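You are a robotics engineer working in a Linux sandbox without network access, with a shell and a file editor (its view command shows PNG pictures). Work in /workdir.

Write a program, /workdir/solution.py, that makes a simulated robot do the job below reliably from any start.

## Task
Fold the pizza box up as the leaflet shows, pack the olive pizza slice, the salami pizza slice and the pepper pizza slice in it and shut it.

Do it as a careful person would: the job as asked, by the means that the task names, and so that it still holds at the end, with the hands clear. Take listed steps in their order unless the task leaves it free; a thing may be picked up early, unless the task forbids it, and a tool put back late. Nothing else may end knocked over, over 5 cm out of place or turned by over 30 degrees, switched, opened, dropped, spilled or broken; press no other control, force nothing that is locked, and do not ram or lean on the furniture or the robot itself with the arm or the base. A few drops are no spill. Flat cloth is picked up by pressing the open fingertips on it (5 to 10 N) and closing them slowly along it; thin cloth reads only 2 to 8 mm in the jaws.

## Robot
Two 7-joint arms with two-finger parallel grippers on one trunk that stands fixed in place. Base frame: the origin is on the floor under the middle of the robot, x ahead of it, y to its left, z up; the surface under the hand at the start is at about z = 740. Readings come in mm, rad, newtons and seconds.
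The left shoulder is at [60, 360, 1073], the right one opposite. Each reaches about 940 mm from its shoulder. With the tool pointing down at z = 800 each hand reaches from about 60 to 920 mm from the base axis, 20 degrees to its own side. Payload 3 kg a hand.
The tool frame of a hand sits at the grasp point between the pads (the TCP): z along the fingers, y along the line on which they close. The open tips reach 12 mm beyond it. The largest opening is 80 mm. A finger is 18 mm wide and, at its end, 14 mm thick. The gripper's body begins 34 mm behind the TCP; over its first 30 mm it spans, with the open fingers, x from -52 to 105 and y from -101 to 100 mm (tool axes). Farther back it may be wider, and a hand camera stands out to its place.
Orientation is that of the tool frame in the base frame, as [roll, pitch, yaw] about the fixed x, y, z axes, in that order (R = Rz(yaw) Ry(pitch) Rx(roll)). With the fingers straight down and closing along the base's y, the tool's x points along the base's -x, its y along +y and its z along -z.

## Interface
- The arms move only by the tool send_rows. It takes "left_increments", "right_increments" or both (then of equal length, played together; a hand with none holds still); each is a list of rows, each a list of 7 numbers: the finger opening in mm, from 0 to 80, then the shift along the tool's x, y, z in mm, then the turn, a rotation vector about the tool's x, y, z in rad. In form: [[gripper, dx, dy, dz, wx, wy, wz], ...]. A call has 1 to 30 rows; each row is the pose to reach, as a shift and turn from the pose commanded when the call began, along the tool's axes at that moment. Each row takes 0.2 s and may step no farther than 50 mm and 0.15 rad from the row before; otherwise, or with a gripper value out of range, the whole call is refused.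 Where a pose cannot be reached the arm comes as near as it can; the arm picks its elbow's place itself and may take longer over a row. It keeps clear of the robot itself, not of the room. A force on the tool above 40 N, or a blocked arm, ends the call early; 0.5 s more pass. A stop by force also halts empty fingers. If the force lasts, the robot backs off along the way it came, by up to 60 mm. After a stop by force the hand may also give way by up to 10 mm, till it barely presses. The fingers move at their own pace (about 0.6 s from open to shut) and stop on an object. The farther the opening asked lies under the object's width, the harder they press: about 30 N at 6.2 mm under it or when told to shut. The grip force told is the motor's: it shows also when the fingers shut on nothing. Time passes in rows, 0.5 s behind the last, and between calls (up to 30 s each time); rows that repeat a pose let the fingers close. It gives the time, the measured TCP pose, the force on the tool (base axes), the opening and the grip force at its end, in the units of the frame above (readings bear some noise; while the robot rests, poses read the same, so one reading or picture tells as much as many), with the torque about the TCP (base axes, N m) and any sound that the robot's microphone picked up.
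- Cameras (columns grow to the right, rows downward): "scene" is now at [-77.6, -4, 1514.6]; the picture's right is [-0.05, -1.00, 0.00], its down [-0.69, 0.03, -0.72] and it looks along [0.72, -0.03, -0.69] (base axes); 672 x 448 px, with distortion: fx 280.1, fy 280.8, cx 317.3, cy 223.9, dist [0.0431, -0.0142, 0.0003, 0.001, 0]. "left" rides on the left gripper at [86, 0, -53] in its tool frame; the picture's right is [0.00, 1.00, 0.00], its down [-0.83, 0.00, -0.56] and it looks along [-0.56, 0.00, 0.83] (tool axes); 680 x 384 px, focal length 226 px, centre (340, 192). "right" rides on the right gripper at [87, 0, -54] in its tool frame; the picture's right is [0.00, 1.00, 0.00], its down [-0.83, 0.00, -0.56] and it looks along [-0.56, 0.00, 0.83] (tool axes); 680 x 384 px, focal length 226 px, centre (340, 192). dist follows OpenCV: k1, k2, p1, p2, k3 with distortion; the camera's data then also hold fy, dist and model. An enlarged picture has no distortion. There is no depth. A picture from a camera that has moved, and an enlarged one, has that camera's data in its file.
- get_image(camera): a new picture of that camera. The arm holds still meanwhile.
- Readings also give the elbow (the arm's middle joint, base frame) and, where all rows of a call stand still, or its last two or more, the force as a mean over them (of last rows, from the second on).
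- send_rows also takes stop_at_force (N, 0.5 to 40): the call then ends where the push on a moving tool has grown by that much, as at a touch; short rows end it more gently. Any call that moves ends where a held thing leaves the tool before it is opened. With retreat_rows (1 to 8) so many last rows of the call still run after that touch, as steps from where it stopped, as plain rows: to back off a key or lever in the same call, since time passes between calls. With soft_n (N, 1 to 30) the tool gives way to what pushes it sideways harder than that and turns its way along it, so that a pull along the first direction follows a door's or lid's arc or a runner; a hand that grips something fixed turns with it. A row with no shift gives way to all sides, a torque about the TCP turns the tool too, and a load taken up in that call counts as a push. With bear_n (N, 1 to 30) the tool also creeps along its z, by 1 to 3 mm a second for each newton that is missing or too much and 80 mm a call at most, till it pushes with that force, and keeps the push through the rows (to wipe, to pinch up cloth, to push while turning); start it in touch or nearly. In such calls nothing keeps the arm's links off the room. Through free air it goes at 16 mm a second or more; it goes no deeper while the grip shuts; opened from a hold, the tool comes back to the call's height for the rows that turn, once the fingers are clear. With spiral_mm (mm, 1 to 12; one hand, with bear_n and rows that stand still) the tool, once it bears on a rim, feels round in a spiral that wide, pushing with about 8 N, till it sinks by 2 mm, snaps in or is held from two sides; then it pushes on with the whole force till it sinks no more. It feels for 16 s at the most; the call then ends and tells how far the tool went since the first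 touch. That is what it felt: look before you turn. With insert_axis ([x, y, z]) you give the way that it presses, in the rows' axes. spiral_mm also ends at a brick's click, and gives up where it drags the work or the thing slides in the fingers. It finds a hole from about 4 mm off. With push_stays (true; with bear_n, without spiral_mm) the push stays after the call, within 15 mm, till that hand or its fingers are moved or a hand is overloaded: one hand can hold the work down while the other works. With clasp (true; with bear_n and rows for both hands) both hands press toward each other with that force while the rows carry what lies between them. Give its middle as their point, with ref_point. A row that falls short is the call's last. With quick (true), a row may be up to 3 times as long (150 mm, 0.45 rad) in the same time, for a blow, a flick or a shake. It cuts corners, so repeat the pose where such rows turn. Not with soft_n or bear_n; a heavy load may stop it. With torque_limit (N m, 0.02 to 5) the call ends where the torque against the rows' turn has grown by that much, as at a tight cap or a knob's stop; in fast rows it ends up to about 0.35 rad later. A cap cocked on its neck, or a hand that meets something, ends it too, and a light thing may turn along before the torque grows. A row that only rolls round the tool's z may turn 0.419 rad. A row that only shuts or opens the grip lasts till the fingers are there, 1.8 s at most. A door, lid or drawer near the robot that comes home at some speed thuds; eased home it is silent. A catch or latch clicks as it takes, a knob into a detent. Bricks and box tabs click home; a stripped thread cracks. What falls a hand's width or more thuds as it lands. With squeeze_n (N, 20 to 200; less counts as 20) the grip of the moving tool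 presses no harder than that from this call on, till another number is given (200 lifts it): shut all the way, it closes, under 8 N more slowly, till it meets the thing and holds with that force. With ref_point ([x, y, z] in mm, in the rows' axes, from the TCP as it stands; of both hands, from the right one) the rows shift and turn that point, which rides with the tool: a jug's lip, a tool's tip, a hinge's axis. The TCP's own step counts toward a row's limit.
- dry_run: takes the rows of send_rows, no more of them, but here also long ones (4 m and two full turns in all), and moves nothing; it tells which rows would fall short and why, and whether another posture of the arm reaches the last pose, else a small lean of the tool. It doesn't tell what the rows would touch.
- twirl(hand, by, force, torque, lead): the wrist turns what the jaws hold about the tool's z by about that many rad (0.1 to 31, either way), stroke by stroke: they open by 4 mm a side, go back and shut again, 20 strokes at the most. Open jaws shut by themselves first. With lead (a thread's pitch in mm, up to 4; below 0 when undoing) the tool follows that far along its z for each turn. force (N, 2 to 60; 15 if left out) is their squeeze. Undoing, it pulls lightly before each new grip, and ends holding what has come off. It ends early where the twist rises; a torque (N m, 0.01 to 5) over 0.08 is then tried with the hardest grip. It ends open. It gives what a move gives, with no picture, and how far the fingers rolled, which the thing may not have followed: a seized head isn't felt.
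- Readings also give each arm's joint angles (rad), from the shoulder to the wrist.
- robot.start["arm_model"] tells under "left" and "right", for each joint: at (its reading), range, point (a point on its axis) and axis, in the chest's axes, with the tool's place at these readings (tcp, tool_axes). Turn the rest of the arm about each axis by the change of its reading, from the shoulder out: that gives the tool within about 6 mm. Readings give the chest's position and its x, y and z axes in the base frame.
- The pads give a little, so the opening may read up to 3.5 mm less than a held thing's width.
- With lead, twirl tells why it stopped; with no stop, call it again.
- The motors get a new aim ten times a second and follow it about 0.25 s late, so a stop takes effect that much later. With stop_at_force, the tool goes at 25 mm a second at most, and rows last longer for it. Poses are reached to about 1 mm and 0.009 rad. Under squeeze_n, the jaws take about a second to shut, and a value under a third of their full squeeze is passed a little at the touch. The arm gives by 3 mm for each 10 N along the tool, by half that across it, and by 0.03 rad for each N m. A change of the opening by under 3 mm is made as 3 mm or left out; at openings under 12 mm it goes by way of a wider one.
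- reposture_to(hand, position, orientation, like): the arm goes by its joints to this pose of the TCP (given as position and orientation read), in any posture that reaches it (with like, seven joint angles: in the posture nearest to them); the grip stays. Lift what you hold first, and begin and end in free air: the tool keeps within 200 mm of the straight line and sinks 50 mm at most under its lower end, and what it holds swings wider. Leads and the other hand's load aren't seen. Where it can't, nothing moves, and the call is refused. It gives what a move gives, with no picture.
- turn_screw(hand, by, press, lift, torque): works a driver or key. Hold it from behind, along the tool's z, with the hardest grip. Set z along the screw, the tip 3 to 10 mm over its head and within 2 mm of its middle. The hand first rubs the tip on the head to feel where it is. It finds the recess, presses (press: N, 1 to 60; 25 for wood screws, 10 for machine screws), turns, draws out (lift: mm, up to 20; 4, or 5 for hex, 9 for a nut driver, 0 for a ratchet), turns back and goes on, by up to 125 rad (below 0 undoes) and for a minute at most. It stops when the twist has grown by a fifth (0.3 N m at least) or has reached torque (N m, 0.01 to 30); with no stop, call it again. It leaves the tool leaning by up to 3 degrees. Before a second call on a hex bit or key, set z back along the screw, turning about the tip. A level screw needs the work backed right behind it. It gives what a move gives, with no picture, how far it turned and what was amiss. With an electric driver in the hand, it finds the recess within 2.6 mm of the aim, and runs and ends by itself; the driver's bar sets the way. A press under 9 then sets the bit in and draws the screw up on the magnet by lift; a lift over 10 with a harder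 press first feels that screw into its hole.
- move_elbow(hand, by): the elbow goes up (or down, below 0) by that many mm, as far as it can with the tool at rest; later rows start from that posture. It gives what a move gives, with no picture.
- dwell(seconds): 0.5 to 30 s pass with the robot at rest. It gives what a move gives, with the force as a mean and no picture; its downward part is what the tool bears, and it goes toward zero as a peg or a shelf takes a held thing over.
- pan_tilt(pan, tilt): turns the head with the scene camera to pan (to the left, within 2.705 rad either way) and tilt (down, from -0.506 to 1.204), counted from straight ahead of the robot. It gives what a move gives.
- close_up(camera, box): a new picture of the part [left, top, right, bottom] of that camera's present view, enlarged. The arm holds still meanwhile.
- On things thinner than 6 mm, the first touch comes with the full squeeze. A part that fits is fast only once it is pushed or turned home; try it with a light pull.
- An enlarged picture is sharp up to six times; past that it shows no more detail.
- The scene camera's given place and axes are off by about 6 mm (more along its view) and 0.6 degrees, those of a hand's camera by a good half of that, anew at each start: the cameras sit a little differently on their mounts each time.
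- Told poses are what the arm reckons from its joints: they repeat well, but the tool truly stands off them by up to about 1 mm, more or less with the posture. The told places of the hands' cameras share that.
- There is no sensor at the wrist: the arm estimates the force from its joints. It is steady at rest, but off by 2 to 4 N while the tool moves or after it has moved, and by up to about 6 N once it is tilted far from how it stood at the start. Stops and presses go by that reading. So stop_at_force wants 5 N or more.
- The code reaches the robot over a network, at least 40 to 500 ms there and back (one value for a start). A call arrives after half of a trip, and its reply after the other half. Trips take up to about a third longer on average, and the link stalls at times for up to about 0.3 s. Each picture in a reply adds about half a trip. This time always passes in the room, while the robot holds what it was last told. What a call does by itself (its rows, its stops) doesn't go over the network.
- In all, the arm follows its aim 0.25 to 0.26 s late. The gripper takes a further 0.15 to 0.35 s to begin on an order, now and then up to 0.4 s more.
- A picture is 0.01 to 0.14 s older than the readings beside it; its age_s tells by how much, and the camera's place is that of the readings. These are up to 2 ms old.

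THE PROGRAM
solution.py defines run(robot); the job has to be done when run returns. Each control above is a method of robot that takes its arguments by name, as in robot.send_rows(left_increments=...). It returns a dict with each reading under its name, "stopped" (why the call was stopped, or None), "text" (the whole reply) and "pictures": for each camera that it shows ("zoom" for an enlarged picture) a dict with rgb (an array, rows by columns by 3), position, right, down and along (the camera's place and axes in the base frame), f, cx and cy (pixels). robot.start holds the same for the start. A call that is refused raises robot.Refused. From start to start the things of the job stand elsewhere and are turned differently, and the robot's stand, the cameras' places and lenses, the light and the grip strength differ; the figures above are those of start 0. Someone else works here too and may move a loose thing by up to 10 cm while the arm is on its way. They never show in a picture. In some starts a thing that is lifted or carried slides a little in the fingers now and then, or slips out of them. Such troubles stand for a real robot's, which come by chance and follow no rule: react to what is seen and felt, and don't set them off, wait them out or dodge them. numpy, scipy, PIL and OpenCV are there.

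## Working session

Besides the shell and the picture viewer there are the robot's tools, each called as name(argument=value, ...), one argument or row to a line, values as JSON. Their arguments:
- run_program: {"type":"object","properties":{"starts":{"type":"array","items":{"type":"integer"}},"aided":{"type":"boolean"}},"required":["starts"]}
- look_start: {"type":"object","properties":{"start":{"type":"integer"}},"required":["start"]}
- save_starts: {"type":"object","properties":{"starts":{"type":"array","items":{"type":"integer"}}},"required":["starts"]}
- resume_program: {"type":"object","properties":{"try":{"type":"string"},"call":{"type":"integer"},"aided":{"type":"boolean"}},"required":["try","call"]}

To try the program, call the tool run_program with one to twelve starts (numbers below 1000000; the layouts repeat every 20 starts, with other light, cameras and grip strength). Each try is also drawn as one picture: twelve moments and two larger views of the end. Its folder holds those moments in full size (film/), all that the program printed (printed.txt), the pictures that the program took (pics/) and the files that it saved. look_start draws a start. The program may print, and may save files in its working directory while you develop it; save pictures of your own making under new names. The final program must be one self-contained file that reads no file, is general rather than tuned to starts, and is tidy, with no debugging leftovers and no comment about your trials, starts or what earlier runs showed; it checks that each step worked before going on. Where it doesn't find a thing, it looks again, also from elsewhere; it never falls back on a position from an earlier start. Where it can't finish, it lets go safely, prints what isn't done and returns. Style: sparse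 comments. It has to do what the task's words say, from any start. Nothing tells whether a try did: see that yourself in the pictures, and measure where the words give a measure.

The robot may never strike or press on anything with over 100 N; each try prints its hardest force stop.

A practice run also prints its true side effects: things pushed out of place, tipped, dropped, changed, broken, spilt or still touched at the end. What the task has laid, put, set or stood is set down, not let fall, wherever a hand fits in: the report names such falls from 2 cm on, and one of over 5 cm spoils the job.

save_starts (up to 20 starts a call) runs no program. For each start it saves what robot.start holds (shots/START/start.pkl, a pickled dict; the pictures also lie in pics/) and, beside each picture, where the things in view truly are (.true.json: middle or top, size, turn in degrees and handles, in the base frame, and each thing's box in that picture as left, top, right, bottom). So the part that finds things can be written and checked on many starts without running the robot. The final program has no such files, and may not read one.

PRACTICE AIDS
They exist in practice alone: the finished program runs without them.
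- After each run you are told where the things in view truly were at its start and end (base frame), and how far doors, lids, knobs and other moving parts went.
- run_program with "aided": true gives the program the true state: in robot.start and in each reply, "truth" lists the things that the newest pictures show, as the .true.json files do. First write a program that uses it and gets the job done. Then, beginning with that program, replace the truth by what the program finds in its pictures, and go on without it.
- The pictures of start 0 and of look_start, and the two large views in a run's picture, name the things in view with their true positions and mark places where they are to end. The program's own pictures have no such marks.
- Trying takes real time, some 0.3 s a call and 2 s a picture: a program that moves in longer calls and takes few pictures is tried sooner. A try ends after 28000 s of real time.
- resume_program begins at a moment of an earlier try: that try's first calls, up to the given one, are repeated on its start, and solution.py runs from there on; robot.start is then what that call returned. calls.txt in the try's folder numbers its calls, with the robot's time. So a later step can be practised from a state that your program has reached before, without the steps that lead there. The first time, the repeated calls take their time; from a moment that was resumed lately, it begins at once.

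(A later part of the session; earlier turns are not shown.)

run_program(
  starts=[17,1,5,15,18,3],
  aided=true,
)

```text
start 17: the program ran to its end; ended at 531 s after 242 calls; force stops 0; side effects: none; picture: runs/068_start17/film.png
truly, at the start (base frame, mm): pizza box middle [706.0, 4.0, 741.0], turned -175.0 degrees; olive pizza slice middle [743.0, 392.0, 753.0], turned -142.0 degrees; pizza box inside top [706.0, 2.0, 743.0], turned -175.0 degrees; salami pizza slice middle [798.0, 329.0, 753.0], turned -139.0 degrees; pepper pizza slice middle [853.0, 265.0, 753.0], turned -136.0 degrees; pizza box right side middle [580.0, -7.0, 741.0], turned to 0.0 degrees (shut 90.0, open 0.0); pizza box right back ear middle [591.0, -139.0, 741.0], turned to 0.0 degrees (shut 90.0, open 0.0); pizza box right front ear middle [568.0, 125.0, 741.0], turned to -0.0 degrees (shut 90.0, open 0.0); pizza box back wall middle [718.0, -128.0, 741.0], turned to -0.0 degrees (shut 90.0, open 0.0); pizza box inner wall middle [690.0, 192.0, 741.0], turned to 0.0 degrees (shut 90.0, open 0.0); pizza box right lid wing middle [612.0, -268.0, 741.0], turned to 0.0 degrees (shut 90.0, open 0.0); pizza tray middle [798.0, 329.0, 745.0], turned -139.0 degrees; pizza box wall top middle [692.0, 164.0, 741.0], turned to -0.0 degrees (shut 90.0, open 0.0); pizza box front wall middle [695.0, 135.0, 741.0], turned to -0.0 degrees (shut 90.0, open 0.0); pizza box lid middle [729.0, -255.0, 741.0], turned to 0.0 degrees (shut 90.0, open 0.0); pizza box left side middle [833.0, 15.0, 741.0], turned to 0.0 degrees (shut 90.0, open 0.0)
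truly, at the end (base frame, mm): pizza box middle [707.0, -44.0, 741.0], turned 91.0 degrees; olive pizza slice middle [649.0, -46.0, 752.0], turned 91.0 degrees; pizza box inside top [705.0, -44.0, 743.0], turned 91.0 degrees; salami pizza slice middle [740.0, -84.0, 752.0], turned -178.0 degrees; pepper pizza slice middle [735.0, -4.0, 752.0], turned -178.0 degrees; pizza box right back ear middle [602.0, 27.0, 767.0], turned to 90.0 degrees (shut 90.0, open 0.0); pizza tray middle [798.0, 329.0, 745.0], turned -139.0 degrees
truly, parts that move: pizza box right side turns from 90 (shut) to 0 (open) degrees: 0 at the start, 0 to 89.7 on the way, 89.2 at the end; pizza box right back ear turns from 90 (shut) to 0 (open) degrees: 0 at the start, -0.2 to 151 on the way, 90 at the end; pizza box right front ear turns from 90 (shut) to 0 (open) degrees: -0 at the start, -0.3 to 145.9 on the way, 89.6 at the end; pizza box back wall turns from 90 (shut) to 0 (open) degrees: -0 at the start, -3.7 to 90.4 on the way, 90.4 at the end; pizza box inner wall turns from 90 (shut) to 0 (open) degrees: 0 at the start, 0 to 107.5 on the way, 90.9 at the end; pizza box right lid wing turns from 90 (shut) to 0 (open) degrees: 0 at the start, 0 to 94.4 on the way, 87.8 at the end; pizza box wall top turns from 90 (shut) to 0 (open) degrees: -0 at the start, -0 to 94.9 on the way, 88.3 at the end; pizza box front wall turns from 90 (shut) to 0 (open) degrees: -0 at the start, -0.6 to 91.2 on the way, 89.4 at the end
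   ! heard: click, click
L26 pack (674,-45,-89) d=(2.5,-0.7,0.3) tilt=0 ok=0.80 n=1 front=102/89 top=85/88 inner=94/91 back=25 lid=15 flap=100/100 sn=89/89 wn=52 enF=90/90 enB=89/89 sf=90 wf=51/52 efF=90 efB=88 0.4s 
L28 pack (675,-45,-89) d=(2.7,-0.7,0.4) tilt=0 ok=0.81 n=1 front=102/89 top=85/88 inner=94/91 back=25 lid=16 flap=100/100 sn=89/89 wn=52 enF=90/90 enB=89/89 sf=90 wf=51/52 efF=90/90 efB=89 0.4s 
L30 lower_lid (675,-45,-89) d=(2.6,-0.9,0.3) tilt=0 ok=0.80 n=1 front=102/89 top=85/88 inner=94/91 back=25/26 lid=16 flap=100 sn=89/89 wn=52 enF=90/90 enB=89/89 sf=90/90 wf=51/52 efF=90/90 efB=89/90 0.7s 
== shut t=531 n=242

start 1: the program ran to its end; ended at 526 s after 258 calls; force stops 0; side effects: none; picture: runs/068_start1/film.png
truly, at the start (base frame, mm): pizza box middle [719.0, -122.0, 741.0], turned -176.0 degrees; olive pizza slice middle [859.0, 281.0, 753.0], turned 123.0 degrees; pizza box inside top [719.0, -124.0, 743.0], turned -176.0 degrees; salami pizza slice middle [791.0, 232.0, 753.0], turned 126.0 degrees; pepper pizza slice middle [723.0, 183.0, 753.0], turned 129.0 degrees; pizza box right side middle [592.0, -131.0, 741.0], turned to 0.0 degrees (shut 90.0, open 0.0); pizza box right back ear middle [601.0, -262.0, 741.0], turned to 0.0 degrees (shut 90.0, open 0.0); pizza box back wall middle [728.0, -254.0, 741.0], turned to -0.0 degrees (shut 90.0, open 0.0); pizza box right front ear middle [583.0, 2.0, 741.0], turned to -0.0 degrees (shut 90.0, open 0.0); pizza box front wall middle [710.0, 10.0, 741.0], turned to -0.0 degrees (shut 90.0, open 0.0); pizza box wall top middle [708.0, 39.0, 741.0], turned to -0.0 degrees (shut 90.0, open 0.0); pizza box right lid wing middle [620.0, -392.0, 741.0], turned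 to 0.0 degrees (shut 90.0, open 0.0); pizza box left side middle [846.0, -113.0, 741.0], turned to 0.0 degrees (shut 90.0, open 0.0); pizza box inner wall middle [706.0, 67.0, 741.0], turned to 0.0 degrees (shut 90.0, open 0.0); pizza box lid middle [737.0, -381.0, 741.0], turned to 0.0 degrees (shut 90.0, open 0.0); pizza box left back ear middle [855.0, -245.0, 741.0], turned to 0.0 degrees (shut 90.0, open 0.0)
truly, at the end (base frame, mm): pizza box middle [693.0, -46.0, 741.0], turned 90.0 degrees; olive pizza slice middle [630.0, -46.0, 752.0], turned 90.0 degrees; salami pizza slice middle [725.0, -86.0, 752.0], turned 180.0 degrees; pepper pizza slice middle [724.0, -7.0, 752.0], turned -180.0 degrees; pizza box right back ear middle [590.0, 28.0, 767.0], turned to 90.0 degrees (shut 90.0, open 0.0); tea towel middle [382.0, 700.0, 853.0], its own corners [[496.0, 867.0, 851.0], [491.0, 865.0, 853.0], [493.0, 858.0, 854.0], [492.0, 853.0, 856.0]], 26% lying open
truly, parts that move: pizza box right side turns from 90 (shut) to 0 (open) degrees: 0 at the start, 0 to 89.5 on the way, 89.2 at the end; pizza box right back ear turns from 90 (shut) to 0 (open) degrees: 0 at the start, 0 to 150.7 on the way, 90 at the end; pizza box back wall turns from 90 (shut) to 0 (open) degrees: -0 at the start, -3.8 to 90.1 on the way, 90.1 at the end; pizza box right front ear turns from 90 (shut) to 0 (open) degrees: -0 at the start, -0.7 to 146.4 on the way, 89.6 at the end; pizza box front wall turns from 90 (shut) to 0 (open) degrees: -0 at the start, -0.9 to 91.2 on the way, 89.4 at the end; pizza box wall top turns from 90 (shut) to 0 (open) degrees: -0 at the start, -0 to 93.8 on the way, 88.8 at the end; pizza box right lid wing turns from 90 (shut) to 0 (open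) degrees: 0 at the start, 0 to 95.6 on the way, 87.8 at the end; pizza box left side turns from 90 (shut) to 0 (open) degrees: 0 at the start, 0 to 149.7 on the way, 89.7 at the end
   ! heard: click, click
L15 lock_front (640,-174,-1) d=(2.2,-2.5,-0.2) tilt=1 ok=0.92 n=2 front=87/90 top=85/80 inner=104/99 sn=88/89 enF=85/90 sf=90/89 efF=81/90 efB=-13 1.5s 
== shut t=526 n=258

start 5: the program ran to its end; ended at 623 s after 257 calls; force stops 0; side effects: none; picture: runs/068_start5/film.png
truly, at the start (base frame, mm): pizza box middle [653.0, 34.0, 741.0], turned -174.0 degrees; olive pizza slice middle [787.0, 383.0, 753.0], turned -137.0 degrees; pizza box inside top [654.0, 33.0, 743.0], turned -174.0 degrees; salami pizza slice middle [848.0, 325.0, 753.0], turned -134.0 degrees; pepper pizza slice middle [908.0, 267.0, 753.0], turned -131.0 degrees; pizza box right back ear middle [541.0, -110.0, 741.0], turned to 0.0 degrees (shut 90.0, open 0.0); pizza box back wall middle [667.0, -97.0, 741.0], turned to -0.0 degrees (shut 90.0, open 0.0); pizza box right lid wing middle [564.0, -239.0, 741.0], turned to 0.0 degrees (shut 90.0, open 0.0); pizza box right side middle [527.0, 21.0, 741.0], turned to 0.0 degrees (shut 90.0, open 0.0); pizza box right front ear middle [513.0, 153.0, 741.0], turned to -0.0 degrees (shut 90.0, open 0.0); pizza box lid middle [680.0, -223.0, 741.0], turned to 0.0 degrees (shut 90.0, open 0.0); pizza box inner wall middle [634.0, 223.0, 741.0], turned to 0.0 degrees (shut 90.0, open 0.0); pizza box wall top middle [637.0, 195.0, 741.0], turned to -0.0 degrees (shut 90.0, open 0.0); pizza box front wall middle [640.0, 166.0, 741.0], turned to -0.0 degrees (shut 90.0, open 0.0); pizza box left back ear middle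 [793.0, -84.0, 741.0], turned to 0.0 degrees (shut 90.0, open 0.0); pizza box left lid wing middle [797.0, -215.0, 741.0], turned to 0.0 degrees (shut 90.0, open 0.0)
truly, at the end (base frame, mm): pizza box middle [695.0, -44.0, 741.0], turned 91.0 degrees; olive pizza slice middle [630.0, -46.0, 752.0], turned 91.0 degrees; salami pizza slice middle [729.0, -84.0, 752.0], turned 1.0 degrees; pepper pizza slice middle [728.0, -3.0, 752.0], turned 1.0 degrees; pizza box right back ear middle [591.0, 28.0, 767.0], turned to 90.0 degrees (shut 90.0, open 0.0)
truly, parts that move: pizza box right back ear turns from 90 (shut) to 0 (open) degrees: 0 at the start, -0.2 to 151.1 on the way, 90 at the end; pizza box back wall turns from 90 (shut) to 0 (open) degrees: -0 at the start, -3.8 to 90.5 on the way, 90.5 at the end; pizza box right lid wing turns from 90 (shut) to 0 (open) degrees: 0 at the start, 0 to 94 on the way, 87.8 at the end; pizza box right side turns from 90 (shut) to 0 (open) degrees: 0 at the start, 0 to 90.1 on the way, 89.2 at the end; pizza box right front ear turns from 90 (shut) to 0 (open) degrees: -0 at the start, -0.4 to 146 on the way, 89.6 at the end; pizza box lid turns from 90 (shut) to 0 (open) degrees: 0 at the start, -2 to 90 on the way, 90 at the end; pizza box inner wall turns from 90 (shut) to 0 (open) degrees: 0 at the start, 0 to 102.8 on the way, 90.3 at the end; pizza box wall top turns from 90 (shut) to 0 (open) degrees: -0 at the start, -0 to 96.9 on the way, 88.9 at the end
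   ! heard: click, click
== shut t=623 n=257

start 15: the program ran to its end; ended at 782 s after 347 calls; force stops 1, the hardest at 41 N; side effects: none; picture: runs/068_start15/film.png
truly, at the start (base frame, mm): pizza box middle [637.0, -25.0, 741.0], turned 180.0 degrees; olive pizza slice middle [870.0, 259.0, 753.0], turned 64.0 degrees; pizza box inside top [637.0, -26.0, 743.0], turned 180.0 degrees; salami pizza slice middle [792.0, 292.0, 753.0], turned 67.0 degrees; pepper pizza slice middle [715.0, 324.0, 753.0], turned 70.0 degrees; pizza box right back ear middle [509.0, -156.0, 741.0], turned to 0.0 degrees (shut 90.0, open 0.0); pizza box back wall middle [636.0, -157.0, 741.0], turned to -0.0 degrees (shut 90.0, open 0.0); pizza box right lid wing middle [519.0, -287.0, 741.0], turned to 0.0 degrees (shut 90.0, open 0.0); pizza box right side middle [509.0, -24.0, 741.0], turned to -0.0 degrees (shut 90.0, open 0.0); pizza box lid middle [636.0, -284.0, 741.0], turned to 0.0 degrees (shut 90.0, open 0.0); pizza box left back ear middle [763.0, -157.0, 741.0], turned to 0.0 degrees (shut 90.0, open 0.0); pizza box left lid wing middle [753.0, -288.0, 741.0], turned to 0.0 degrees (shut 90.0, open 0.0); pizza box inner wall middle [637.0, 165.0, 741.0], turned to 0.0 degrees (shut 90.0, open 0.0); pizza box lid flap middle [636.0, -406.0, 741.0], turned to 0.0 degrees (shut 90.0, open 0.0); pizza box left side middle [764.0, -25.0, 741.0], turned to 0.0 degrees (shut 90.0, open 0.0); pizza box right front ear middle [510.0, 108.0, 741.0], turned to -0.0 degrees (shut 90.0, open 0.0)
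truly, at the end (base frame, mm): pizza box middle [733.0, -27.0, 741.0], turned 90.0 degrees; pizza box right back ear middle [630.0, 46.0, 767.0], turned to 89.9 degrees (shut 90.0, open 0.0); pizza tray middle [792.0, 292.0, 745.0], turned 67.0 degrees; pizza box right lid wing middle [734.0, 71.0, 794.0], turned to 87.7 degrees (shut 90.0, open 0.0)
truly, parts that move: pizza box right back ear turns from 90 (shut) to 0 (open) degrees: 0 at the start, 0 to 151.4 on the way, 89.9 at the end; pizza box back wall turns from 90 (shut) to 0 (open) degrees: -0 at the start, -4 to 90.5 on the way, 90.5 at the end; pizza box right lid wing turns from 90 (shut) to 0 (open) degrees: 0 at the start, 0 to 94.5 on the way, 87.7 at the end; pizza box right side turns from 90 (shut) to 0 (open) degrees: -0 at the start, -0 to 90.1 on the way, 89.5 at the end; pizza box lid turns from 90 (shut) to 0 (open) degrees: 0 at the start, -2.3 to 78 on the way, 77.7 at the end; pizza box left back ear turns from 90 (shut) to 0 (open) degrees: 0 at the start, -33.1 to 151.6 on the way, 90 at the end; pizza box left lid wing turns from 90 (shut) to 0 (open) degrees: 0 at the start, 0 to 93.9 on the way, 87.9 at the end; pizza box inner wall turns from 90 (shut) to 0 (open) degrees: 0 at the start, 0 to 103.6 on the way, 85.6 at the end
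ner=90 back=25 sn=89 wn=52 enF=90 enB=90 sf=90 efF=90 efB=90
L31 attempt (657,-42,-90) d=(2.4,-0.2,0.5) tilt=0 ok=0.89 n=3 front=93 top=84 inner=93 back=23 lid=15/12 flap=102/94 sn=88/89 wn=49/52 enF=90 enB=89/90 sf=91/90 wf=51/52 efF=90 efB=89/90 1.1s 
L32 pack (657,-42,-90) d=(2.2,-0.2,0.4) tilt=0 ok=0.91 n=1 front=94 top=84 inner=93 back=24 lid=14/12 flap=102/94 sn=89/89 wn=51/52 enF=90 enB=89/90 sf=91/90 wf=51/52 efF=90 efB=90/90 0.4s 
L34 pack (657,-42,-90) d=(2.3,-0.1,0.5) tilt=0 ok=0.92 n=1 front=94 top=84 inner=93 back=24 lid=13/12 flap=102/94 sn=89/89 wn=51/52 enF=90 enB=89/90 sf=91/90 wf=50/52 efF=90 efB=90/90 0.4s 
L35 lower_lid (657,-42,-90) d=(1.9,-0.2,0.4) tilt=0 ok=0.91 n=1 front=93 top=84 inner=93 back=25 lid=13/12 flap=102/94 sn=89/89 wn=51/52 enF=90 enB=89/90 sf=91/90 wf=50/52 efF=90 efB=90/90 0.7s 
   stop: stopped in row 22 (right hand): the force on the tool changed by as much as was asked; the
   stop: stopped in row 5 (right hand): the force on the tool changed by as much as was asked; the 
   stop: stopped in row 9 (right hand): the force on the tool changed by as much as was asked; the 
shut: the lid does not stay down
FAIL3 n=290 ([698.0, -39.0, 741.0], 90.0, 0) wn=88 enB=90 wf=88 efB=90
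   stop: stopped in row 9 (right hand): the force on the tool changed by as much as was asked; the 
   stop: stopped in row 5 (right hand): the force on the tool changed by as much as was asked; the 
   stop: stopped in row 9 (right hand): the force on the tool changed by as much as was asked; the 
shut: the lid does not stay down
FAIL4 n=309 ([707.0, -36.0, 741.0], 90.0, 0) wn=88 enB=90 efB=90
   stop: stopped in row 9 (right hand): the force on the tool changed by as much as was asked; the 
   stop: stopped in row 5 (right hand): the force on the tool changed by as much as was asked; the 
   stop: stopped in row 9 (right hand): the force on the tool changed by as much as was asked; the 
shut: the lid does not stay down
FAIL5 n=328 ([716.0, -32.0, 741.0], 90.0, 0) wn=88 enB=90
   stop: stopped in row 9 (right hand): the force on the tool changed by as much as was asked; the 
   stop: stopped in row 5 (right hand): the force on the tool changed by as much as was asked; the 
   stop: stopped in row 5 (right hand): the force on the tool changed by as much as was asked; the 
shut: the lid does not stay down
ABORT shut Failed() [('attempt', 1253)] [0.019, -0.37, 0.049, 2.489, 0.021, 1.025, 0.058] [-0.108, -0.361, -0.033, 2.482, -0.014, 1.019, -0.129]

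start 18: the program ran to its end; ended at 509 s after 243 calls; force stops 0; side effects: none; picture: runs/068_start18/film.png
truly, at the start (base frame, mm): pizza box middle [661.0, -192.0, 741.0], turned -180.0 degrees; olive pizza slice middle [841.0, 194.0, 753.0], turned 99.0 degrees; pizza box inside top [661.0, -194.0, 743.0], turned -180.0 degrees; salami pizza slice middle [759.0, 176.0, 753.0], turned 102.0 degrees; pepper pizza slice middle [677.0, 158.0, 753.0], turned 105.0 degrees; pizza box right side middle [533.0, -192.0, 741.0], turned to 0.0 degrees (shut 90.0, open 0.0); pizza box right back ear middle [534.0, -324.0, 741.0], turned to 0.0 degrees (shut 90.0, open 0.0); pizza box back wall middle [661.0, -325.0, 741.0], turned to -0.0 degrees (shut 90.0, open 0.0); pizza tray middle [759.0, 176.0, 745.0], turned 102.0 degrees; pizza box right front ear middle [533.0, -60.0, 741.0], turned to -0.0 degrees (shut 90.0, open 0.0); pizza box right lid wing middle [543.0, -455.0, 741.0], turned to 0.0 degrees (shut 90.0, open 0.0); pizza box front wall middle [660.0, -60.0, 741.0], turned to -0.0 degrees (shut 90.0, open 0.0); pizza box lid middle [661.0, -452.0, 741.0], turned to 0.0 degrees (shut 90.0, open 0.0); pizza box left side middle [788.0, -192.0, 741.0], turned to 0.0 degrees (shut 90.0, open 0.0); pizza box left back ear middle [788.0, -324.0, 741.0], turned to 0.0 degrees (shut 90.0, open 0.0); pizza box wall top middle [660.0, -31.0, 741.0], turned to -0.0 degrees (shut 90.0, open 0.0)
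truly, at the end (base frame, mm): pizza box middle [689.0, -50.0, 741.0], turned 92.0 degrees; olive pizza slice middle [633.0, -51.0, 752.0], turned 92.0 degrees; pizza box inside top [687.0, -50.0, 743.0], turned 92.0 degrees; salami pizza slice middle [724.0, -89.0, 752.0], turned -178.0 degrees; pepper pizza slice middle [705.0, -11.0, 761.0], turned -178.0 degrees; pizza box left back ear middle [588.0, -126.0, 767.0], turned to 90.0 degrees (shut 90.0, open 0.0); tea towel middle [382.0, 700.0, 853.0], its own corners [[496.0, 867.0, 851.0], [491.0, 865.0, 853.0], [493.0, 858.0, 854.0], [492.0, 853.0, 856.0]], 26% lying open; pizza box right back ear middle [583.0, 20.0, 767.0], turned to 90.0 degrees (shut 90.0, open 0.0)
truly, parts that move: pizza box right side turns from 90 (shut) to 0 (open) degrees: 0 at the start, 0 to 89.6 on the way, 89.2 at the end; pizza box right back ear turns from 90 (shut) to 0 (open) degrees: 0 at the start, -0.3 to 150.9 on the way, 90 at the end; pizza box back wall turns from 90 (shut) to 0 (open) degrees: -0 at the start, -4 to 90.5 on the way, 90.5 at the end; pizza box right front ear turns from 90 (shut) to 0 (open) degrees: -0 at the start, -0.2 to 146.2 on the way, 89.6 at the end; pizza box right lid wing turns from 90 (shut) to 0 (open) degrees: 0 at the start, 0 to 94.9 on the way, 87.8 at the end; pizza box front wall turns from 90 (shut) to 0 (open) degrees: -0 at the start, -0 to 90.9 on the way, 89.5 at the end; pizza box lid turns from 90 (shut) to 0 (open) degrees: 0 at the start, -2.1 to 89.6 on the way, 89.6 at the end; pizza box left side turns from 90 (shut) to 0 (open) degrees: 0 at the start, 0 to 149.6 on the way, 89.9 at the end
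   ! heard: click, click
L13 lock_front (641,-189,0) d=(2.4,-2.8,0.5) tilt=0 ok=0.87 n=2 front=87/90 top=85/81 inner=105/98 sn=88/89 enF=83/90 sf=91/89 efF=79/90 efB=-13 1.5s 
== shut t=509 n=243

start 3: the program ran to its end; ended at 532 s after 255 calls; force stops 0; side effects: none; picture: runs/068_start3/film.png
truly, at the start (base frame, mm): pizza box middle [677.0, 12.0, 741.0], turned 164.0 degrees; olive pizza slice middle [768.0, 314.0, 753.0], turned 67.0 degrees; pizza box inside top [676.0, 11.0, 743.0], turned 164.0 degrees; salami pizza slice middle [689.0, 342.0, 753.0], turned 70.0 degrees; pepper pizza slice middle [610.0, 371.0, 753.0], turned 73.0 degrees; pizza box right back ear middle [518.0, -79.0, 741.0], turned to 0.0 degrees (shut 90.0, open 0.0); pizza box right lid wing middle [491.0, -207.0, 741.0], turned to 0.0 degrees (shut 90.0, open 0.0); pizza box back wall middle [640.0, -115.0, 741.0], turned to -0.0 degrees (shut 90.0, open 0.0); pizza box lid middle [604.0, -237.0, 741.0], turned to 0.0 degrees (shut 90.0, open 0.0); pizza box right side middle [554.0, 48.0, 741.0], turned to 0.0 degrees (shut 90.0, open 0.0); pizza box right front ear middle [591.0, 175.0, 741.0], turned to -0.0 degrees (shut 90.0, open 0.0); pizza box left back ear middle [762.0, -150.0, 741.0], turned to 0.0 degrees (shut 90.0, open 0.0); pizza box lid flap middle [570.0, -354.0, 741.0], turned to 0.0 degrees (shut 90.0, open 0.0); pizza box left lid wing middle [716.0, -273.0, 741.0], turned to 0.0 degrees (shut 90.0, open 0.0); pizza tray middle [689.0, 342.0, 745.0], turned 70.0 degrees; pizza box left side middle [799.0, -23.0, 741.0], turned to 0.0 degrees (shut 90.0, open 0.0)
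truly, at the end (base frame, mm): pizza box middle [678.0, -45.0, 741.0], turned 92.0 degrees; olive pizza slice middle [621.0, -48.0, 752.0], turned 92.0 degrees; pizza box inside top [676.0, -46.0, 743.0], turned 92.0 degrees; salami pizza slice middle [711.0, -86.0, 752.0], turned -178.0 degrees; pepper pizza slice middle [710.0, -5.0, 752.0], turned -178.0 degrees; pizza tray middle [689.0, 342.0, 745.0], turned 70.0 degrees; pizza box left back ear middle [577.0, -122.0, 767.0], turned to 90.0 degrees (shut 90.0, open 0.0); pizza box right back ear middle [572.0, 24.0, 767.0], turned to 90.0 degrees (shut 90.0, open 0.0); pizza box right lid wing middle [673.0, 52.0, 772.0], turned to 87.8 degrees (shut 90.0, open 0.0); pizza box right side middle [674.0, 56.0, 767.0], turned to 89.2 degrees (shut 90.0, open 0.0); pizza box left lid wing middle [680.0, -143.0, 772.0], turned to 88.0 degrees (shut 90.0, open 0.0); pizza box left side middle [681.0, -147.0, 767.0], turned to 89.9 degrees (shut 90.0, open 0.0)
truly, parts that move: pizza box right back ear turns from 90 (shut) to 0 (open) degrees: 0 at the start, 0 to 150.2 on the way, 90 at the end; pizza box right lid wing turns from 90 (shut) to 0 (open) degrees: 0 at the start, 0 to 94.3 on the way, 87.8 at the end; pizza box back wall turns from 90 (shut) to 0 (open) degrees: -0 at the start, -3.9 to 90.5 on the way, 90.5 at the end; pizza box lid turns from 90 (shut) to 0 (open) degrees: 0 at the start, -2.2 to 89.9 on the way, 89.9 at the end; pizza box right side turns from 90 (shut) to 0 (open) degrees: 0 at the start, 0 to 90.1 on the way, 89.2 at the end; pizza box right front ear turns from 90 (shut) to 0 (open) degrees: -0 at the start, -0.1 to 146.3 on the way, 89.6 at the end; pizza box left back ear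 turns from 90 (shut) to 0 (open) degrees: 0 at the start, -32 to 151.4 on the way, 90 at the end; pizza box lid flap turns from 90 (shut) to 0 (open) degrees: 0 at the start, -0.6 to 172 on the way, 99.1 at the end
   ! heard: click, click
L15 lock_front (637,-171,-1) d=(1.9,-1.2,0.3) tilt=0 ok=0.90 n=2 front=88/90 top=85/81 inner=105/98 sn=88/89 enF=84/90 sf=89/89 efF=80/90 efB=-14 1.5s 
L24 fold_wings (648,-45,-88) d=(1.6,-0.3,0.0) tilt=0 ok=0.76 n=1 front=93 top=86 inner=95 back=26 lid=10/11 flap=100/100 sn=88/89 wn=47/52 enF=90 enB=89/89 sf=92/91 wf=63/52 efF=90 efB=85/90 0.8s 
L25 pack (648,-45,-88) d=(2.1,-0.2,-0.0) tilt=0 ok=0.78 n=1 front=94 top=86 inner=95 back=26 lid=10/11 flap=100/100 sn=88/89 wn=48/52 enF=90 enB=89/89 sf=92/91 wf=63/52 efF=90 efB=86/90 0.4s 
L26 pack (648,-45,-88) d=(2.3,-0.1,-0.1) tilt=0 ok=0.80 n=1 front=94/89 top=86/89 inner=95/90 back=26 lid=10 flap=100/100 sn=88/89 wn=49 enF=90/90 enB=88/89 sf=92 wf=62/52 efF=90 efB=87 0.4s 
L27 pack (648,-45,-88) d=(2.3,-0.2,-0.1) tilt=0 ok=0.78 n=1 front=94 top=87 inner=96 back=27 lid=10/11 flap=100/100 sn=88/89 wn=49/52 enF=90 enB=88/89 sf=92/91 wf=62/52 efF=90 efB=88/90 0.4s 
L28 pack (648,-45,-88) d=(2.0,-0.2,-0.1) tilt=0 ok=0.79 n=1 front=94/89 top=87/89 inner=96/90 back=27 lid=10 flap=100/100 sn=88/89 wn=49/52 enF=90/90 enB=88/89 sf=92 wf=62/52 efF=91 efB=89/90 0.4s 
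L29 pack (648,-45,-88) d=(1.6,-0.2,-0.1) tilt=0 ok=0.81 n=1 front=93 top=87 inner=96 back=27 lid=10/11 flap=100/100 sn=88/89 wn=49/52 enF=90 enB=89/89 sf=92/91 wf=61/52 efF=91 efB=90/90 0.4s 
L30 pack (647,-45,-88) d=(1.5,-0.2,-0.2) tilt=0 ok=0.80 n=1 front=93 top=87/89 inner=97 back=27/25 lid=10 flap=100/100 sn=88/89 wn=49/52 enF=90/90 enB=89/89 sf=92/91 wf=61/52 efF=90 efB=90/90 0.4s 
L31 pack (647,-45,-88) d=(1.3,-0.1,-0.2) tilt=0 ok=0.83 n=1 front=93 top=87 inner=97 back=27 lid=10/11 flap=100/100 sn=88/89 wn=50/52 enF=91 enB=89/89 sf=92/91 wf=61/52 efF=90 efB=91/90 0.5s 
== shut t=532 n=255
```

```bash
cd /workdir && cp -r src bak/src068; grep -v ' mv ' runs/068_start15/log.txt | cut -c1-230 | sed -n 1,200p | awk 'NR>18' | head -70
```

```text
[84] == raise_front t=185 n=84
[91]    stop: stopped in row 8 (left hand): the force on the tool passed its limit at 41 N (the readings
[92] FAIL1 n=92 ([640.0, -172.0, 741.0], 180.0, 0) front=90 top=96 inner=48 sn=90 enF=92 sf=90 efF=92
[100] L13 attempt (641,-171,0) d=(0.7,-0.7,0.2) tilt=0 ok=0.92 n=3 front=49 top=48 inner=35 sn=59/59 enF=81 sf=84 efF=81 efB=-15/-14 5.5s 
[102] L14 hold (640,-171,0) d=(0.0,-1.1,0.3) tilt=0 ok=0.89 n=1 front=50/51 top=47/55 inner=34/23 sn=61/59 enF=80/80 sf=84/85 efF=81 efB=-15/-14 0.5s 
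[108]    stop: stopped in row 7 (left hand): the held thing left the tool; the commanded pose is now the 
[112]    ! heard: click, click
[115] L15 lock_front (642,-172,-0) d=(1.9,-0.9,-0.1) tilt=0 ok=0.91 n=2 front=88/90 top=85/83 inner=104/96 sn=89/89 enF=81/90 sf=91/89 efF=82/90 efB=-14 1.5s 
[119] == roll_front t=276 n=119
[123] L16 hold (644,-172,-1) d=(2.3,-0.9,-0.5) tilt=0 ok=0.97 n=1 front=90/89 top=85/89 inner=94/90 sn=89/89 enF=90/90 sf=90/89 efF=90/90 efB=-15/-14 0.5s 
[133] L17 fold_ear (647,-172,-1) d=(2.3,-0.7,-0.6) tilt=0 ok=0.92 n=2 front=91/89 top=85/89 inner=94/90 sn=89/90 enF=90/90 enB=89/87 sf=91 efF=90/90 efB=-14/-14 0.8s 
[140] L18 fold_ear (648,-171,-0) d=(2.0,-0.8,-0.2) tilt=0 ok=0.96 n=2 front=91/89 top=85/89 inner=94/90 sn=90/89 enF=90/90 enB=89/87 sf=92/91 efF=90/90 efB=88/87 0.8s 
[142] == fold_back_ears t=348 n=142
[145] L19 bring (645,-109,-32) d=(1.7,-0.0,0.3) tilt=0 ok=0.89 n=1 front=91/89 top=85/89 inner=94/90 sn=90/89 enF=90/90 enB=89/87 sf=92/91 efF=90/90 efB=88/87 0.4s 
[156] L20 raise_lid (644,-118,-12) d=(0.8,-8.1,-0.2) tilt=0 ok=0.68 n=2 front=91/89 top=85/89 inner=94/90 back=30/29 lid=13/12 flap=64/58 sn=89/90 enF=90/90 enB=89/90 sf=92/91 efF=90/90 efB=87 1.4s 
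[157] == raise_lid t=388 n=157
[163] L21 fold_flap (644,-117,-13) d=(1.5,-6.8,-0.7) tilt=0 ok=0.71 n=2 front=92/89 top=86/89 inner=95/90 back=27 lid=15/13 flap=101/94 sn=89/90 enF=90/90 enB=89/90 sf=92/91 efF=90/90 efB=85 1.4s 
[165] == fold_flap t=407 n=165
[167] L22 bring (654,-42,-89) d=(-6.6,-1.6,-0.4) tilt=0 ok=0.75 n=1 front=92/89 top=86/89 inner=95/90 back=27/26 lid=14 flap=101 sn=88/89 enF=90/90 enB=89/90 sf=92/90 efF=90/90 efB=85/90 0.4s 
[171] L23 fold_wings (649,-41,-89) d=(-5.7,-1.4,-0.3) tilt=0 ok=0.77 n=1 front=94 top=86 inner=95 back=27/26 lid=13/12 flap=101/94 sn=88/89 enF=90/90 enB=90/90 sf=92/90 efF=90/90 efB=86/90 0.4s 
[178] L24 fold_wings (647,-43,-90) d=(-7.5,-1.3,0.3) tilt=0 ok=0.83 n=1 front=93 top=86 inner=95 back=27 lid=13/12 flap=101/94 sn=88/89 wn=50/52 enF=90 enB=89/90 sf=92/90 wf=51/52 efF=90 efB=85/90 0.8s 
[179] == fold_wings t=450 n=179
[181] L25 pack (647,-43,-90) d=(-7.5,-1.1,0.3) tilt=0 ok=0.84 n=1 front=92 top=86 inner=95 back=27 lid=12/12 flap=101/94 sn=88/89 wn=50/52 enF=90 enB=89/90 sf=92/90 wf=51/52 efF=90 efB=85/90 0.4s 
[182] S3 slices p[ 1.  -2.5]0 s[ 0.7 -3.3]0 o[-0.6 -2.5]0
[183] S4 slices
[185] S5 take p[ 1.3 -0.1]2 s[ 0.9 -0.4]0 o[-0.2  0.5]0
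[187] S6 take o[-0.7  0.1]0
[190]    stop: stopped in row 1 (left hand): the held thing left the tool; the commanded pose is now the 
[193] L26 pack (654,-43,-90) d=(-1.4,-0.6,0.4) tilt=0 ok=0.84 n=1 front=90/89 top=86/89 inner=95/90 back=27 lid=11 flap=102/94 sn=88/89 wn=51 enF=90/90 enB=88/90 sf=91 wf=51/52 efF=90/90 efB=84 0.4s 
[200] L27 pack (655,-42,-90) d=(-0.1,-0.5,0.4) tilt=0 ok=0.84 n=1 front=91 top=85 inner=94 back=26 lid=11/12 flap=102/94 sn=89/89 wn=51/52 enF=90 enB=89/90 sf=91/90 wf=51/52 efF=90 efB=85/90 0.4s 
[201] S7 slices p[ 0.9 -2.3]1 s[ 0.5 -3.1]0
[202] S8 slices o[ 1.2 -0.1]0
[204] S9 take p[-0.2 -0.5]0 s[-0.1 -0.5]0
[206] S10 take p[ 0.4 -0.2]0 s[-0.2 -0.5]0
[211] L28 pack (656,-42,-90) d=(1.3,-0.2,0.4) tilt=0 ok=0.85 n=1 front=93/89 top=85/89 inner=94/90 back=25 lid=12 flap=102 sn=89/89 wn=51 enF=90/90 enB=90/90 sf=91 wf=51/52 efF=90/90 efB=85 0.4s 
[218] L29 pack (656,-42,-90) d=(1.3,-0.2,0.4) tilt=0 ok=0.88 n=1 front=93 top=85 inner=93 back=25 lid=13/12 flap=102/94 sn=89/89 wn=51/52 enF=90 enB=90/90 sf=91/90 wf=51/52 efF=90 efB=85/90 0.4s 
[219] S11 slices p[ 0.7 -2.4]0
[220] S12 slices o[ 1.4 -0. ]1 s[ 0.5 -0.3]-1
[222] S13 take p[-0.6 -0.1]0
[224] S14 take p[-0.9 -0.4]0
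[229] L30 pack (657,-42,-90) d=(2.0,0.1,0.5) tilt=0 ok=0.89 n=1 front=93/89 top=84/89 inner=93/90 back=24 lid=13 flap=102 sn=89/89 wn=51/52 enF=90/90 enB=90/90 sf=91 wf=50/52 efF=90 efB=86 0.4s 
[232] FAIL2 n=232 ([655.0, -42.0, 741.0], 90.0, 0) front=89 top=89 inner=90 back=25 sn=89 wn=52 enF=90 enB=90 sf=90 efF=90 efB=90
[238] L31 attempt (657,-42,-90) d=(2.4,-0.2,0.5) tilt=0 ok=0.89 n=3 front=93 top=84 inner=93 back=23 lid=15/12 flap=102/94 sn=88/89 wn=49/52 enF=90 enB=89/90 sf=91/90 wf=51/52 efF=90 efB=89/90 1.1s 
[240] L32 pack (657,-42,-90) d=(2.2,-0.2,0.4) tilt=0 ok=0.91 n=1 front=94 top=84 inner=93 back=24 lid=14/12 flap=102/94 sn=89/89 wn=51/52 enF=90 enB=89/90 sf=91/90 wf=51/52 efF=90 efB=90/90 0.4s 
[241] S15 slices p[ 0.2 -2.8]0
[242] S16 slices o[ 1.4 -0. ]1 s[0.5 0. ]-0
[244] S17 take p[-1.2 -0.8]0
[246] S18 take p[-1.3 -0.8]0
[249]    stop: stopped in row 1 (left hand): the held thing left the tool; the commanded pose is now the 
[252] L33 pack (657,-42,-90) d=(2.3,-0.2,0.4) tilt=0 ok=0.90 n=1 front=94/89 top=84/89 inner=93/90 back=24 lid=14 flap=102 sn=89/89 wn=51/52 enF=90/90 enB=89/90 sf=91 wf=51/52 efF=90 efB=90 0.4s 
[259] L34 pack (657,-42,-90) d=(2.3,-0.1,0.5) tilt=0 ok=0.92 n=1 front=94 top=84 inner=93 back=24 lid=13/12 flap=102/94 sn=89/89 wn=51/52 enF=90 enB=89/90 sf=91/90 wf=50/52 efF=90 efB=90/90 0.4s 
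[260] S19 slices
[261] S20 slices o[ 1.7 -0.1]0 s[ 0.5 -0.1]-0 p[1.4 0.2]1
[262] == pack t=574 n=262
[263] L35 lower_lid (657,-42,-90) d=(1.9,-0.2,0.4) tilt=0 ok=0.91 n=1 front=93 top=84 inner=93 back=25 lid=13/12 flap=102/94 sn=89/89 wn=51/52 enF=90 enB=89/90 sf=91/90 wf=50/52 efF=90 efB=90/90 0.7s 
[273] L36 lower_lid (690,-42,-90) d=(1.7,-0.1,0.4) tilt=0 ok=0.97 n=1 front=93 top=84 inner=93 back=89 lid=66 flap=102 sn=90/89 wn=88/87 enF=90 enB=89/90 sf=91 wf=88/88 efF=90 efB=90/90 0.7s 
[274] == lower_lid t=610 n=274
[276]    stop: stopped in row 22 (right hand): the force on the tool changed by as much as was asked; the
[279] L37 shut (692,-41,-90) d=(2.2,-0.3,0.4) tilt=0 ok=0.86 n=1 front=93 top=84 inner=93 back=91 lid=78 flap=102 sn=90 wn=88/88 enF=90 enB=89/90 sf=90 wf=88/88 efF=90 efB=90/90 0.6s 
[281]    stop: stopped in row 5 (right hand): the force on the tool changed by as much as was asked; the 
[284] L38 shut (697,-40,-90) d=(1.7,0.1,0.4) tilt=0 ok=0.88 n=1 front=93 top=84 inner=93 back=91 lid=78 flap=102 sn=90 wn=88/88 enF=90 enB=89/90 sf=90 wf=88/88 efF=90 efB=90/90 0.5s 
[286]    stop: stopped in row 9 (right hand): the force on the tool changed by as much as was asked; the 
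[289] L39 shut (700,-39,-90) d=(1.5,0.2,0.3) tilt=0 ok=0.91 n=1 front=93 top=84 inner=93 back=91 lid=78 flap=102 sn=90 wn=88/88 enF=90 enB=90/90 sf=90 wf=88/88 efF=90 efB=90/90 0.6s 
[290] FAIL3 n=290 ([698.0, -39.0, 741.0], 90.0, 0) wn=88 enB=90 wf=88 efB=90
[293] L40 attempt (700,-39,-90) d=(1.7,-0.2,0.2) tilt=0 ok=0.93 n=3 front=93 top=84 inner=93 back=90 lid=79 flap=102 sn=90 wn=88/88 enF=90 enB=90/90 sf=90 wf=88/88 efF=90 efB=90/90 3.9s 
[295]    stop: stopped in row 9 (right hand): the force on the tool changed by as much as was asked; the 
[298] L41 shut (702,-38,-90) d=(1.2,0.1,0.4) tilt=0 ok=0.88 n=1 front=93 top=84 inner=93 back=91 lid=78 flap=102 sn=90 wn=88/88 enF=90 enB=90/90 sf=91 wf=88/88 efF=90 efB=90/90 0.6s 
[300]    stop: stopped in row 5 (right hand): the force on the tool changed by as much as was asked; the 
[303] L42 shut (706,-37,-90) d=(1.5,0.2,0.4) tilt=0 ok=0.95 n=1 front=93 top=84 inner=93 back=91 lid=78 flap=102 sn=90 wn=88/88 enF=90 enB=90/90 sf=90 wf=88 efF=90 efB=90/90 0.5s 
[305]    stop: stopped in row 9 (right hand): the force on the tool changed by as much as was asked; the 
```

```bash
cd /workdir && awk '/== fold_wings/{f=1} f' runs/068_start18/log.txt | cut -c1-200 | head -75; ls runs/068_start18/pics | tail -30 | tr '\n' ' '
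```

```text
[161] == fold_wings t=374 n=161
[163] L23 pack (659,-50,-88) d=(3.0,-0.8,-0.3) tilt=0 ok=0.85 n=1 front=94 top=87 inner=96 back=28 lid=12/12 flap=100/100 sn=89/89 wn=51/52 enF=90 enB=87/89 sf=91/90 wf=49/52 efF=91 efB=88/90 0.4s 
[164] S3 slices p[ 1.5 -1.5]0 s[ 1.  -1.8]-0 o[ 0.7 -1.7]0
[165] S4 slices
[166]   mv [('l', 14, ([841.5, 191.3, 870.9]), ([-1.3,  2.6,  1.2]), 65.8, 0.0)] 379.0
[167] S5 take s[0.3 0.7]0 o[-1.1  1.6]0
[168]   mv [('l', 2, ([839.8, 194.9, 804.8]), ([-0.3,  3.8,  0.7]), 65.8, 0.0)] 380.3
[169] S6 take s[0.6 1.2]1 o[-0.2  1.1]0
[170]   mv [('l', 5, ([840.4, 194.8, 760. ]), ([-1.1,  3.9,  0.6]), 65.8, 0.2)] 382.2
[171]   mv [('l', 1, ([840.5, 194.8, 760.1]), ([-1.2,  3.9,  1. ]), 51.8, 0.0)] 383.2
[172]   mv [('l', 1, ([840.4, 194.8, 760.1]), ([-1.2,  3.8,  0.6]), 46.8, 3.8)] 384.4
[173]   mv [('l', 5, ([840.4, 195.1, 833.6]), ([ 1.1,  1.7, -0.3]), 46.5, 2.8)] 386.0
[174] L24 pack (659,-50,-88) d=(2.6,-0.6,-0.3) tilt=0 ok=0.86 n=1 front=93/90 top=87/85 inner=96/94 back=27 lid=14 flap=100 sn=89/89 wn=52 enF=90/90 enB=88/89 sf=91/90 wf=49/52 efF=91/90 efB=89 0.4s 
[175]   mv [('l', 12, ([598.9, -52. , 832.4]), ([-0.9,  3.8, -0.6]), 46.5, 2.9)] 389.5
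[177]   mv [('l', 2, ([598.7, -50. , 816. ]), ([0.1, 1.3, 2.4]), 46.6, 3.0)] 390.6
[178]   mv [('l', 15, ([598.6, -49.9, 790.5]), ([-1.1,  2.5, -1.4]), 55.4, 0.0)] 394.6
[179]   mv [('l', 3, ([598.1, -49.3, 891.2]), ([-0.4,  1.8,  2.1]), 55.4, 0.0)] 395.8
[181] L25 pack (659,-50,-88) d=(2.6,-0.7,-0.4) tilt=0 ok=0.86 n=1 front=93 top=87 inner=96 back=26 lid=15/12 flap=100/100 sn=89/89 wn=52/52 enF=90 enB=89/89 sf=91/90 wf=49/52 efF=91 efB=89/90 0.4s 
[182] S7 slices p[ 1.5 -1.4]0 s[ 0.9 -1.7]0
[183] S8 slices o[ 1.2 -0.7]-0
[184]   mv [('l', 12, ([759.5, 173. , 871. ]), ([-1.4,  2.8,  1.3]), 66.5, 0.0)] 403.0
[185] S9 take p[ 0.3 -0.6]0 s[ 0.2 -0. ]0
[186]   mv [('l', 2, ([759.7, 175.5, 805.1]), ([-1.5,  2.5,  1.6]), 66.5, 0.1)] 405.0
[187] S10 take p[0.5 0.6]0 s[-0.  1.]0
[188]   mv [('l', 5, ([758.7, 176.7, 760. ]), ([-1.2,  2.5,  2.3]), 66.5, 0.1)] 406.8
[189]   mv [('l', 1, ([758.6, 176.7, 760. ]), ([-1.1,  2.5,  2.1]), 52.5, 0.1)] 407.9
[190]   mv [('l', 1, ([758.7, 176.7, 760.2]), ([-1.1,  2.6,  2.3]), 45.1, 2.4)] 409.1
[191]   mv [('l', 5, ([758.9, 177. , 827.7]), ([-1.4,  2.6,  1. ]), 45.4, 3.1)] 410.7
[192] L26 pack (658,-50,-88) d=(2.4,-0.7,-0.3) tilt=0 ok=0.86 n=1 front=93/90 top=87/85 inner=97/94 back=26/28 lid=15 flap=100 sn=89/89 wn=52 enF=90/90 enB=89/89 sf=91/90 wf=50/52 efF=91/90 efB=89 0.4
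[193]   mv [('l', 14, ([689.7, -88.3, 827.8]), ([-2.2,  4.9, -0.1]), 45.2, 1.5)] 414.6
[195]   mv [('l', 1, ([688.2, -89.2, 816.8]), ([-1.1,  2.7,  2.3]), 45.1, 2.1)] 415.6
[196]   mv [('l', 15, ([688.5, -89. , 790.8]), ([-2.1,  3.3,  0.6]), 55.2, 0.1)] 419.6
[197]   mv [('l', 3, ([688.4, -88.5, 891.4]), ([-0.6,  1.2,  0.9]), 55.2, 0.0)] 420.7
[199] L27 pack (658,-50,-88) d=(2.3,-0.8,-0.4) tilt=0 ok=0.85 n=1 front=93 top=88 inner=97 back=26 lid=15/12 flap=100/100 sn=89/89 wn=52/52 enF=90 enB=89/89 sf=91/90 wf=50/52 efF=91 efB=89/90 0.4s 
[200] S11 slices p[ 1.3 -1.5]0
[201] S12 slices s[ 0.8 -0.4]-0
[202]   mv [('l', 12, ([651.3, -99.4, 980.3]), ([-1. ,  2. ,  2.8]), 55.2, 0.0)] 427.9
[203] S13 slices o[ 0.7 -2. ]-0 s[ 0.6 -1. ]0
[204]   mv [('l', 10, ([678.2, 156. , 870.4]), ([-1.1,  1.9,  0.8]), 66.2, 0.1)] 430.7
[205] S14 take p[ 0.3 -0.2]1
[206]   mv [('l', 2, ([677.1, 157.8, 805.5]), ([-1.1,  2.2,  1.7]), 66.2, 0.0)] 431.9
[207] S15 take p[ 0.1 -0.2]0
[208]   mv [('l', 5, ([677.4, 157.7, 760.8]), ([-3. ,  3.4,  3.2]), 66.2, 0.0)] 433.7
[209]   mv [('l', 1, ([677.4, 157.8, 760.8]), ([-3.1,  3.4,  3.1]), 52.2, 0.0)] 434.9
[210]   mv [('l', 1, ([677.4, 157.8, 760.9]), ([-2.8,  3.3,  3.3]), 45.2, 3.0)] 436.2
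[211]   mv [('l', 5, ([677. , 158.2, 827.9]), ([-2.1,  1.4,  0.5]), 44.9, 2.2)] 438.0
[212] L28 pack (658,-50,-88) d=(2.3,-0.8,-0.4) tilt=0 ok=0.88 n=1 front=93/90 top=88/85 inner=97/94 back=26/28 lid=15 flap=100 sn=89/89 wn=52/52 enF=91/90 enB=90/89 sf=91 wf=50 efF=91/90 efB=90/90 0.4
[213]   mv [('l', 14, ([687.7,  -9.1, 828.2]), ([-1.3,  3.7,  1.2]), 44.8, 2.0)] 442.1
[215]   mv [('l', 2, ([670.5,  -9.3, 816.5]), ([-0.5,  0.3,  1.8]), 44.7, 1.2)] 443.2
[216]   mv [('l', 15, ([670.4,  -9.5, 791.1]), ([-2.1,  2.1,  0.5]), 55.3, 0.1)] 447.2
[217]   mv [('l', 3, ([669.8,  -9.3, 891.5]), ([-2. ,  0.9,  0.5]), 55.3, 0.0)] 448.4
[219] L29 pack (658,-50,-88) d=(1.8,-0.6,-0.3) tilt=0 ok=0.89 n=1 front=93 top=87 inner=97 back=27 lid=13/12 flap=100/100 sn=89/89 wn=51/52 enF=91 enB=90/89 sf=91/90 wf=50/52 efF=92 efB=90/90 0.4s 
[220] S16 slices
[221] S17 slices s[ 0.8 -0.3]-0
[222]   mv [('l', 12, ([650.4, -99.5, 980.2]), ([-0.3,  1.9,  2.5]), 55.3, 0.0)] 454.9
[223] S18 slices o[ 6.4 -1.7]-2 p[0.6 2.8]-2 s[ 0.7 -0.2]-1
[224] == pack t=456 n=224
[225] L30 lower_lid (658,-50,-88) d=(1.8,-0.7,-0.3) tilt=0 ok=0.88 n=1 front=92/90 top=87/85 inner=97/94 back=28/28 lid=13 flap=100 sn=89/89 wn=51 enF=92/90 enB=91/89 sf=91/90 wf=50/52 efF=92/90 efB=9
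[226]   mv [('l', 11, ([398.2, 113.8, 885.6]), ([-1.3,  2.9,  3.9]), 30.2, 0.0), ('r', 11, ([ 408.1, -227.4,  885.2]), ([0.7, 1.4, 0.7]), 29.8, 0.0)] 459.9
[227]   mv [('l', 11, ([406.2,  69.1, 893. ]), ([-1.7, 10. ,  0.9]), 29.7, 0.0), ('r', 11, ([ 413.7, -182.8,  892.9]), ([-0.1, -5.6, -0.7]), 29.1, 0.0)] 462.7
[228]   mv [('l', 14, ([405.2,  56.7, 881.2]), ([-4.7,  9. ,  2.4]), 0.0, 29.6), ('r', 14, ([ 412.3, -170.1,  881.4]), ([ 2.9, -3.9,  0.6]), 0.0, 28.3)] 466.1
[229]   mv [('l', 30, ([613.8,  63. , 923.3]), ([-6.5,  8.5,  1.9]), 0.0, 29.8), ('r', 30, ([ 620.2, -164.3,  923.1]), ([-0.5, -2.9,  3. ]), 0.0, 29.0)] 472.7
[230]   mv [('l', 10, ([677.3,  64.7, 888.6]), ([-6.2,  6.7,  1.8]), 0.0, 29.4), ('r', 10, ([ 683.5, -162.8,  888.4]), ([-1.2, -4.3,  2.3]), 0.0, 29.0)] 475.3
[231]   mv [('l', 16, ([734. ,  66.3, 826.3]), ([-5.9,  6.8,  3. ]), 0.0, 29.4), ('r', 16, ([ 740.3, -161.4,  826.2]), ([-0.2, -2.7,  2.8]), 0.0, 28.9)] 479.1
[232]   mv [('l', 13, ([731.5, 114.3, 896.1]), ([-4.6,  3. , -0.3]), 0.0, 29.8), ('r', 13, ([ 741.7, -209.4,  895.7]), ([0.2, 2.8, 0.4]), 0.0, 28.5)] 482.4
[235] L31 lower_lid (689,-50,-88) d=(1.3,-0.1,-0.1) tilt=0 ok=0.98 n=1 front=92 top=87 inner=97 back=89 lid=65 flap=100 sn=90 wn=88/87 enF=92 enB=91/90 sf=90 wf=88/88 efF=92 efB=90/90 0.7s 
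[236] == lower_lid t=490 n=236
[237]   mv [('r', 14, ([725.5, -49.1, 894.5]), ([0.2, 1.7, 1.5]), 0.0, 28.8)] 494.5
[238]   mv [('r', 30, ([749.1, -48.3, 806.3]), ([-0.5,  0.1,  4.4]), 0.0, 28.9)] 501.1
[239]   mv [('r', 1, ([749.1, -48.3, 806.2]), ([-0.4,  0.1,  3.9]), 0.0, 29.0)] 501.9
[240]   mv [('r', 4, ([748.9, -48.2, 955.3]), ([0. , 0.3, 0.9]), 0.0, 28.3)] 503.3
[242] L32 shut (691,-50,-88) d=(1.7,-0.2,-0.1) tilt=0 ok=0.79 n=1 front=93 top=87 inner=97 back=90 lid=90 flap=100 sn=90 wn=88 enF=92 enB=91/90 sf=90 wf=88 efF=92 efB=90/90 0.6s 
[243] == shut t=509 n=243
236_zoom.json 236_zoom.png 237_zoom.json 237_zoom.png 238_zoom.json 238_zoom.png 240_left.json 240_left.png 242_left.json 242_left.png 244_left.json 244_left.png 250_zoom.json 250_zoom.png 252_left.json 252_left.png 257_zoom.json 257_zoom.png 258_zoom.json 258_zoom.png 259_zoom.json 259_zoom.png 261_left.json 261_left.png 263_zoom.json 263_zoom.png 275_zoom.json 275_zoom.png 282_zoom.json 282_zoom.png 
```

```bash
cd /workdir && cat dev/mont.py | head -20; python3 - <<'E'
from PIL import Image
d='runs/068_start18/pics/'
import glob
print(sorted(glob.glob(d+'2[2-9]*left.png')))
E
grep -n "get_image" runs/068_start18/calls.txt | tail -8
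```

```text
import sys, glob
from PIL import Image
run = sorted(glob.glob('/workdir/runs/*'))[-1] if sys.argv[1] == '-' else glob.glob('/workdir/runs/' + sys.argv[1] + '*')[0]
ims = [Image.open(f'{run}/{n}.png').convert('RGB') for n in sys.argv[2:]]
c = 1 if len(ims) == 1 else 2 if len(ims) <= 4 else 3
w = {1: 900, 2: 600, 3: 448}[c]; h = w * 2 // 3
m = Image.new('RGB', (c * w, -(-len(ims) // c) * h))
for i, im in enumerate(ims):
    k = min(w / im.width, h / im.height); m.paste(im.resize((int(im.width * k), int(im.height * k)), Image.LANCZOS), (i % c * w, i // c * h))
m.save('/workdir/m.png')
['runs/068_start18/pics/221_left.png', 'runs/068_start18/pics/223_left.png', 'runs/068_start18/pics/231_left.png', 'runs/068_start18/pics/240_left.png', 'runs/068_start18/pics/242_left.png', 'runs/068_start18/pics/244_left.png', 'runs/068_start18/pics/252_left.png', 'runs/068_start18/pics/261_left.png']
185:185 403.1 s get_image
187:187 405.1 s get_image
194:194 414.7 s get_image
203:203 428.0 s get_image
205:205 430.8 s get_image
207:207 432.0 s get_image
214:214 442.2 s get_image
223:223 455.0 s get_image
```

```bash
cd /workdir && python3 dev/mont.py 068_start18 pics/231_left pics/252_left pics/261_left pics/259_zoom
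```

```text
(no output)
```

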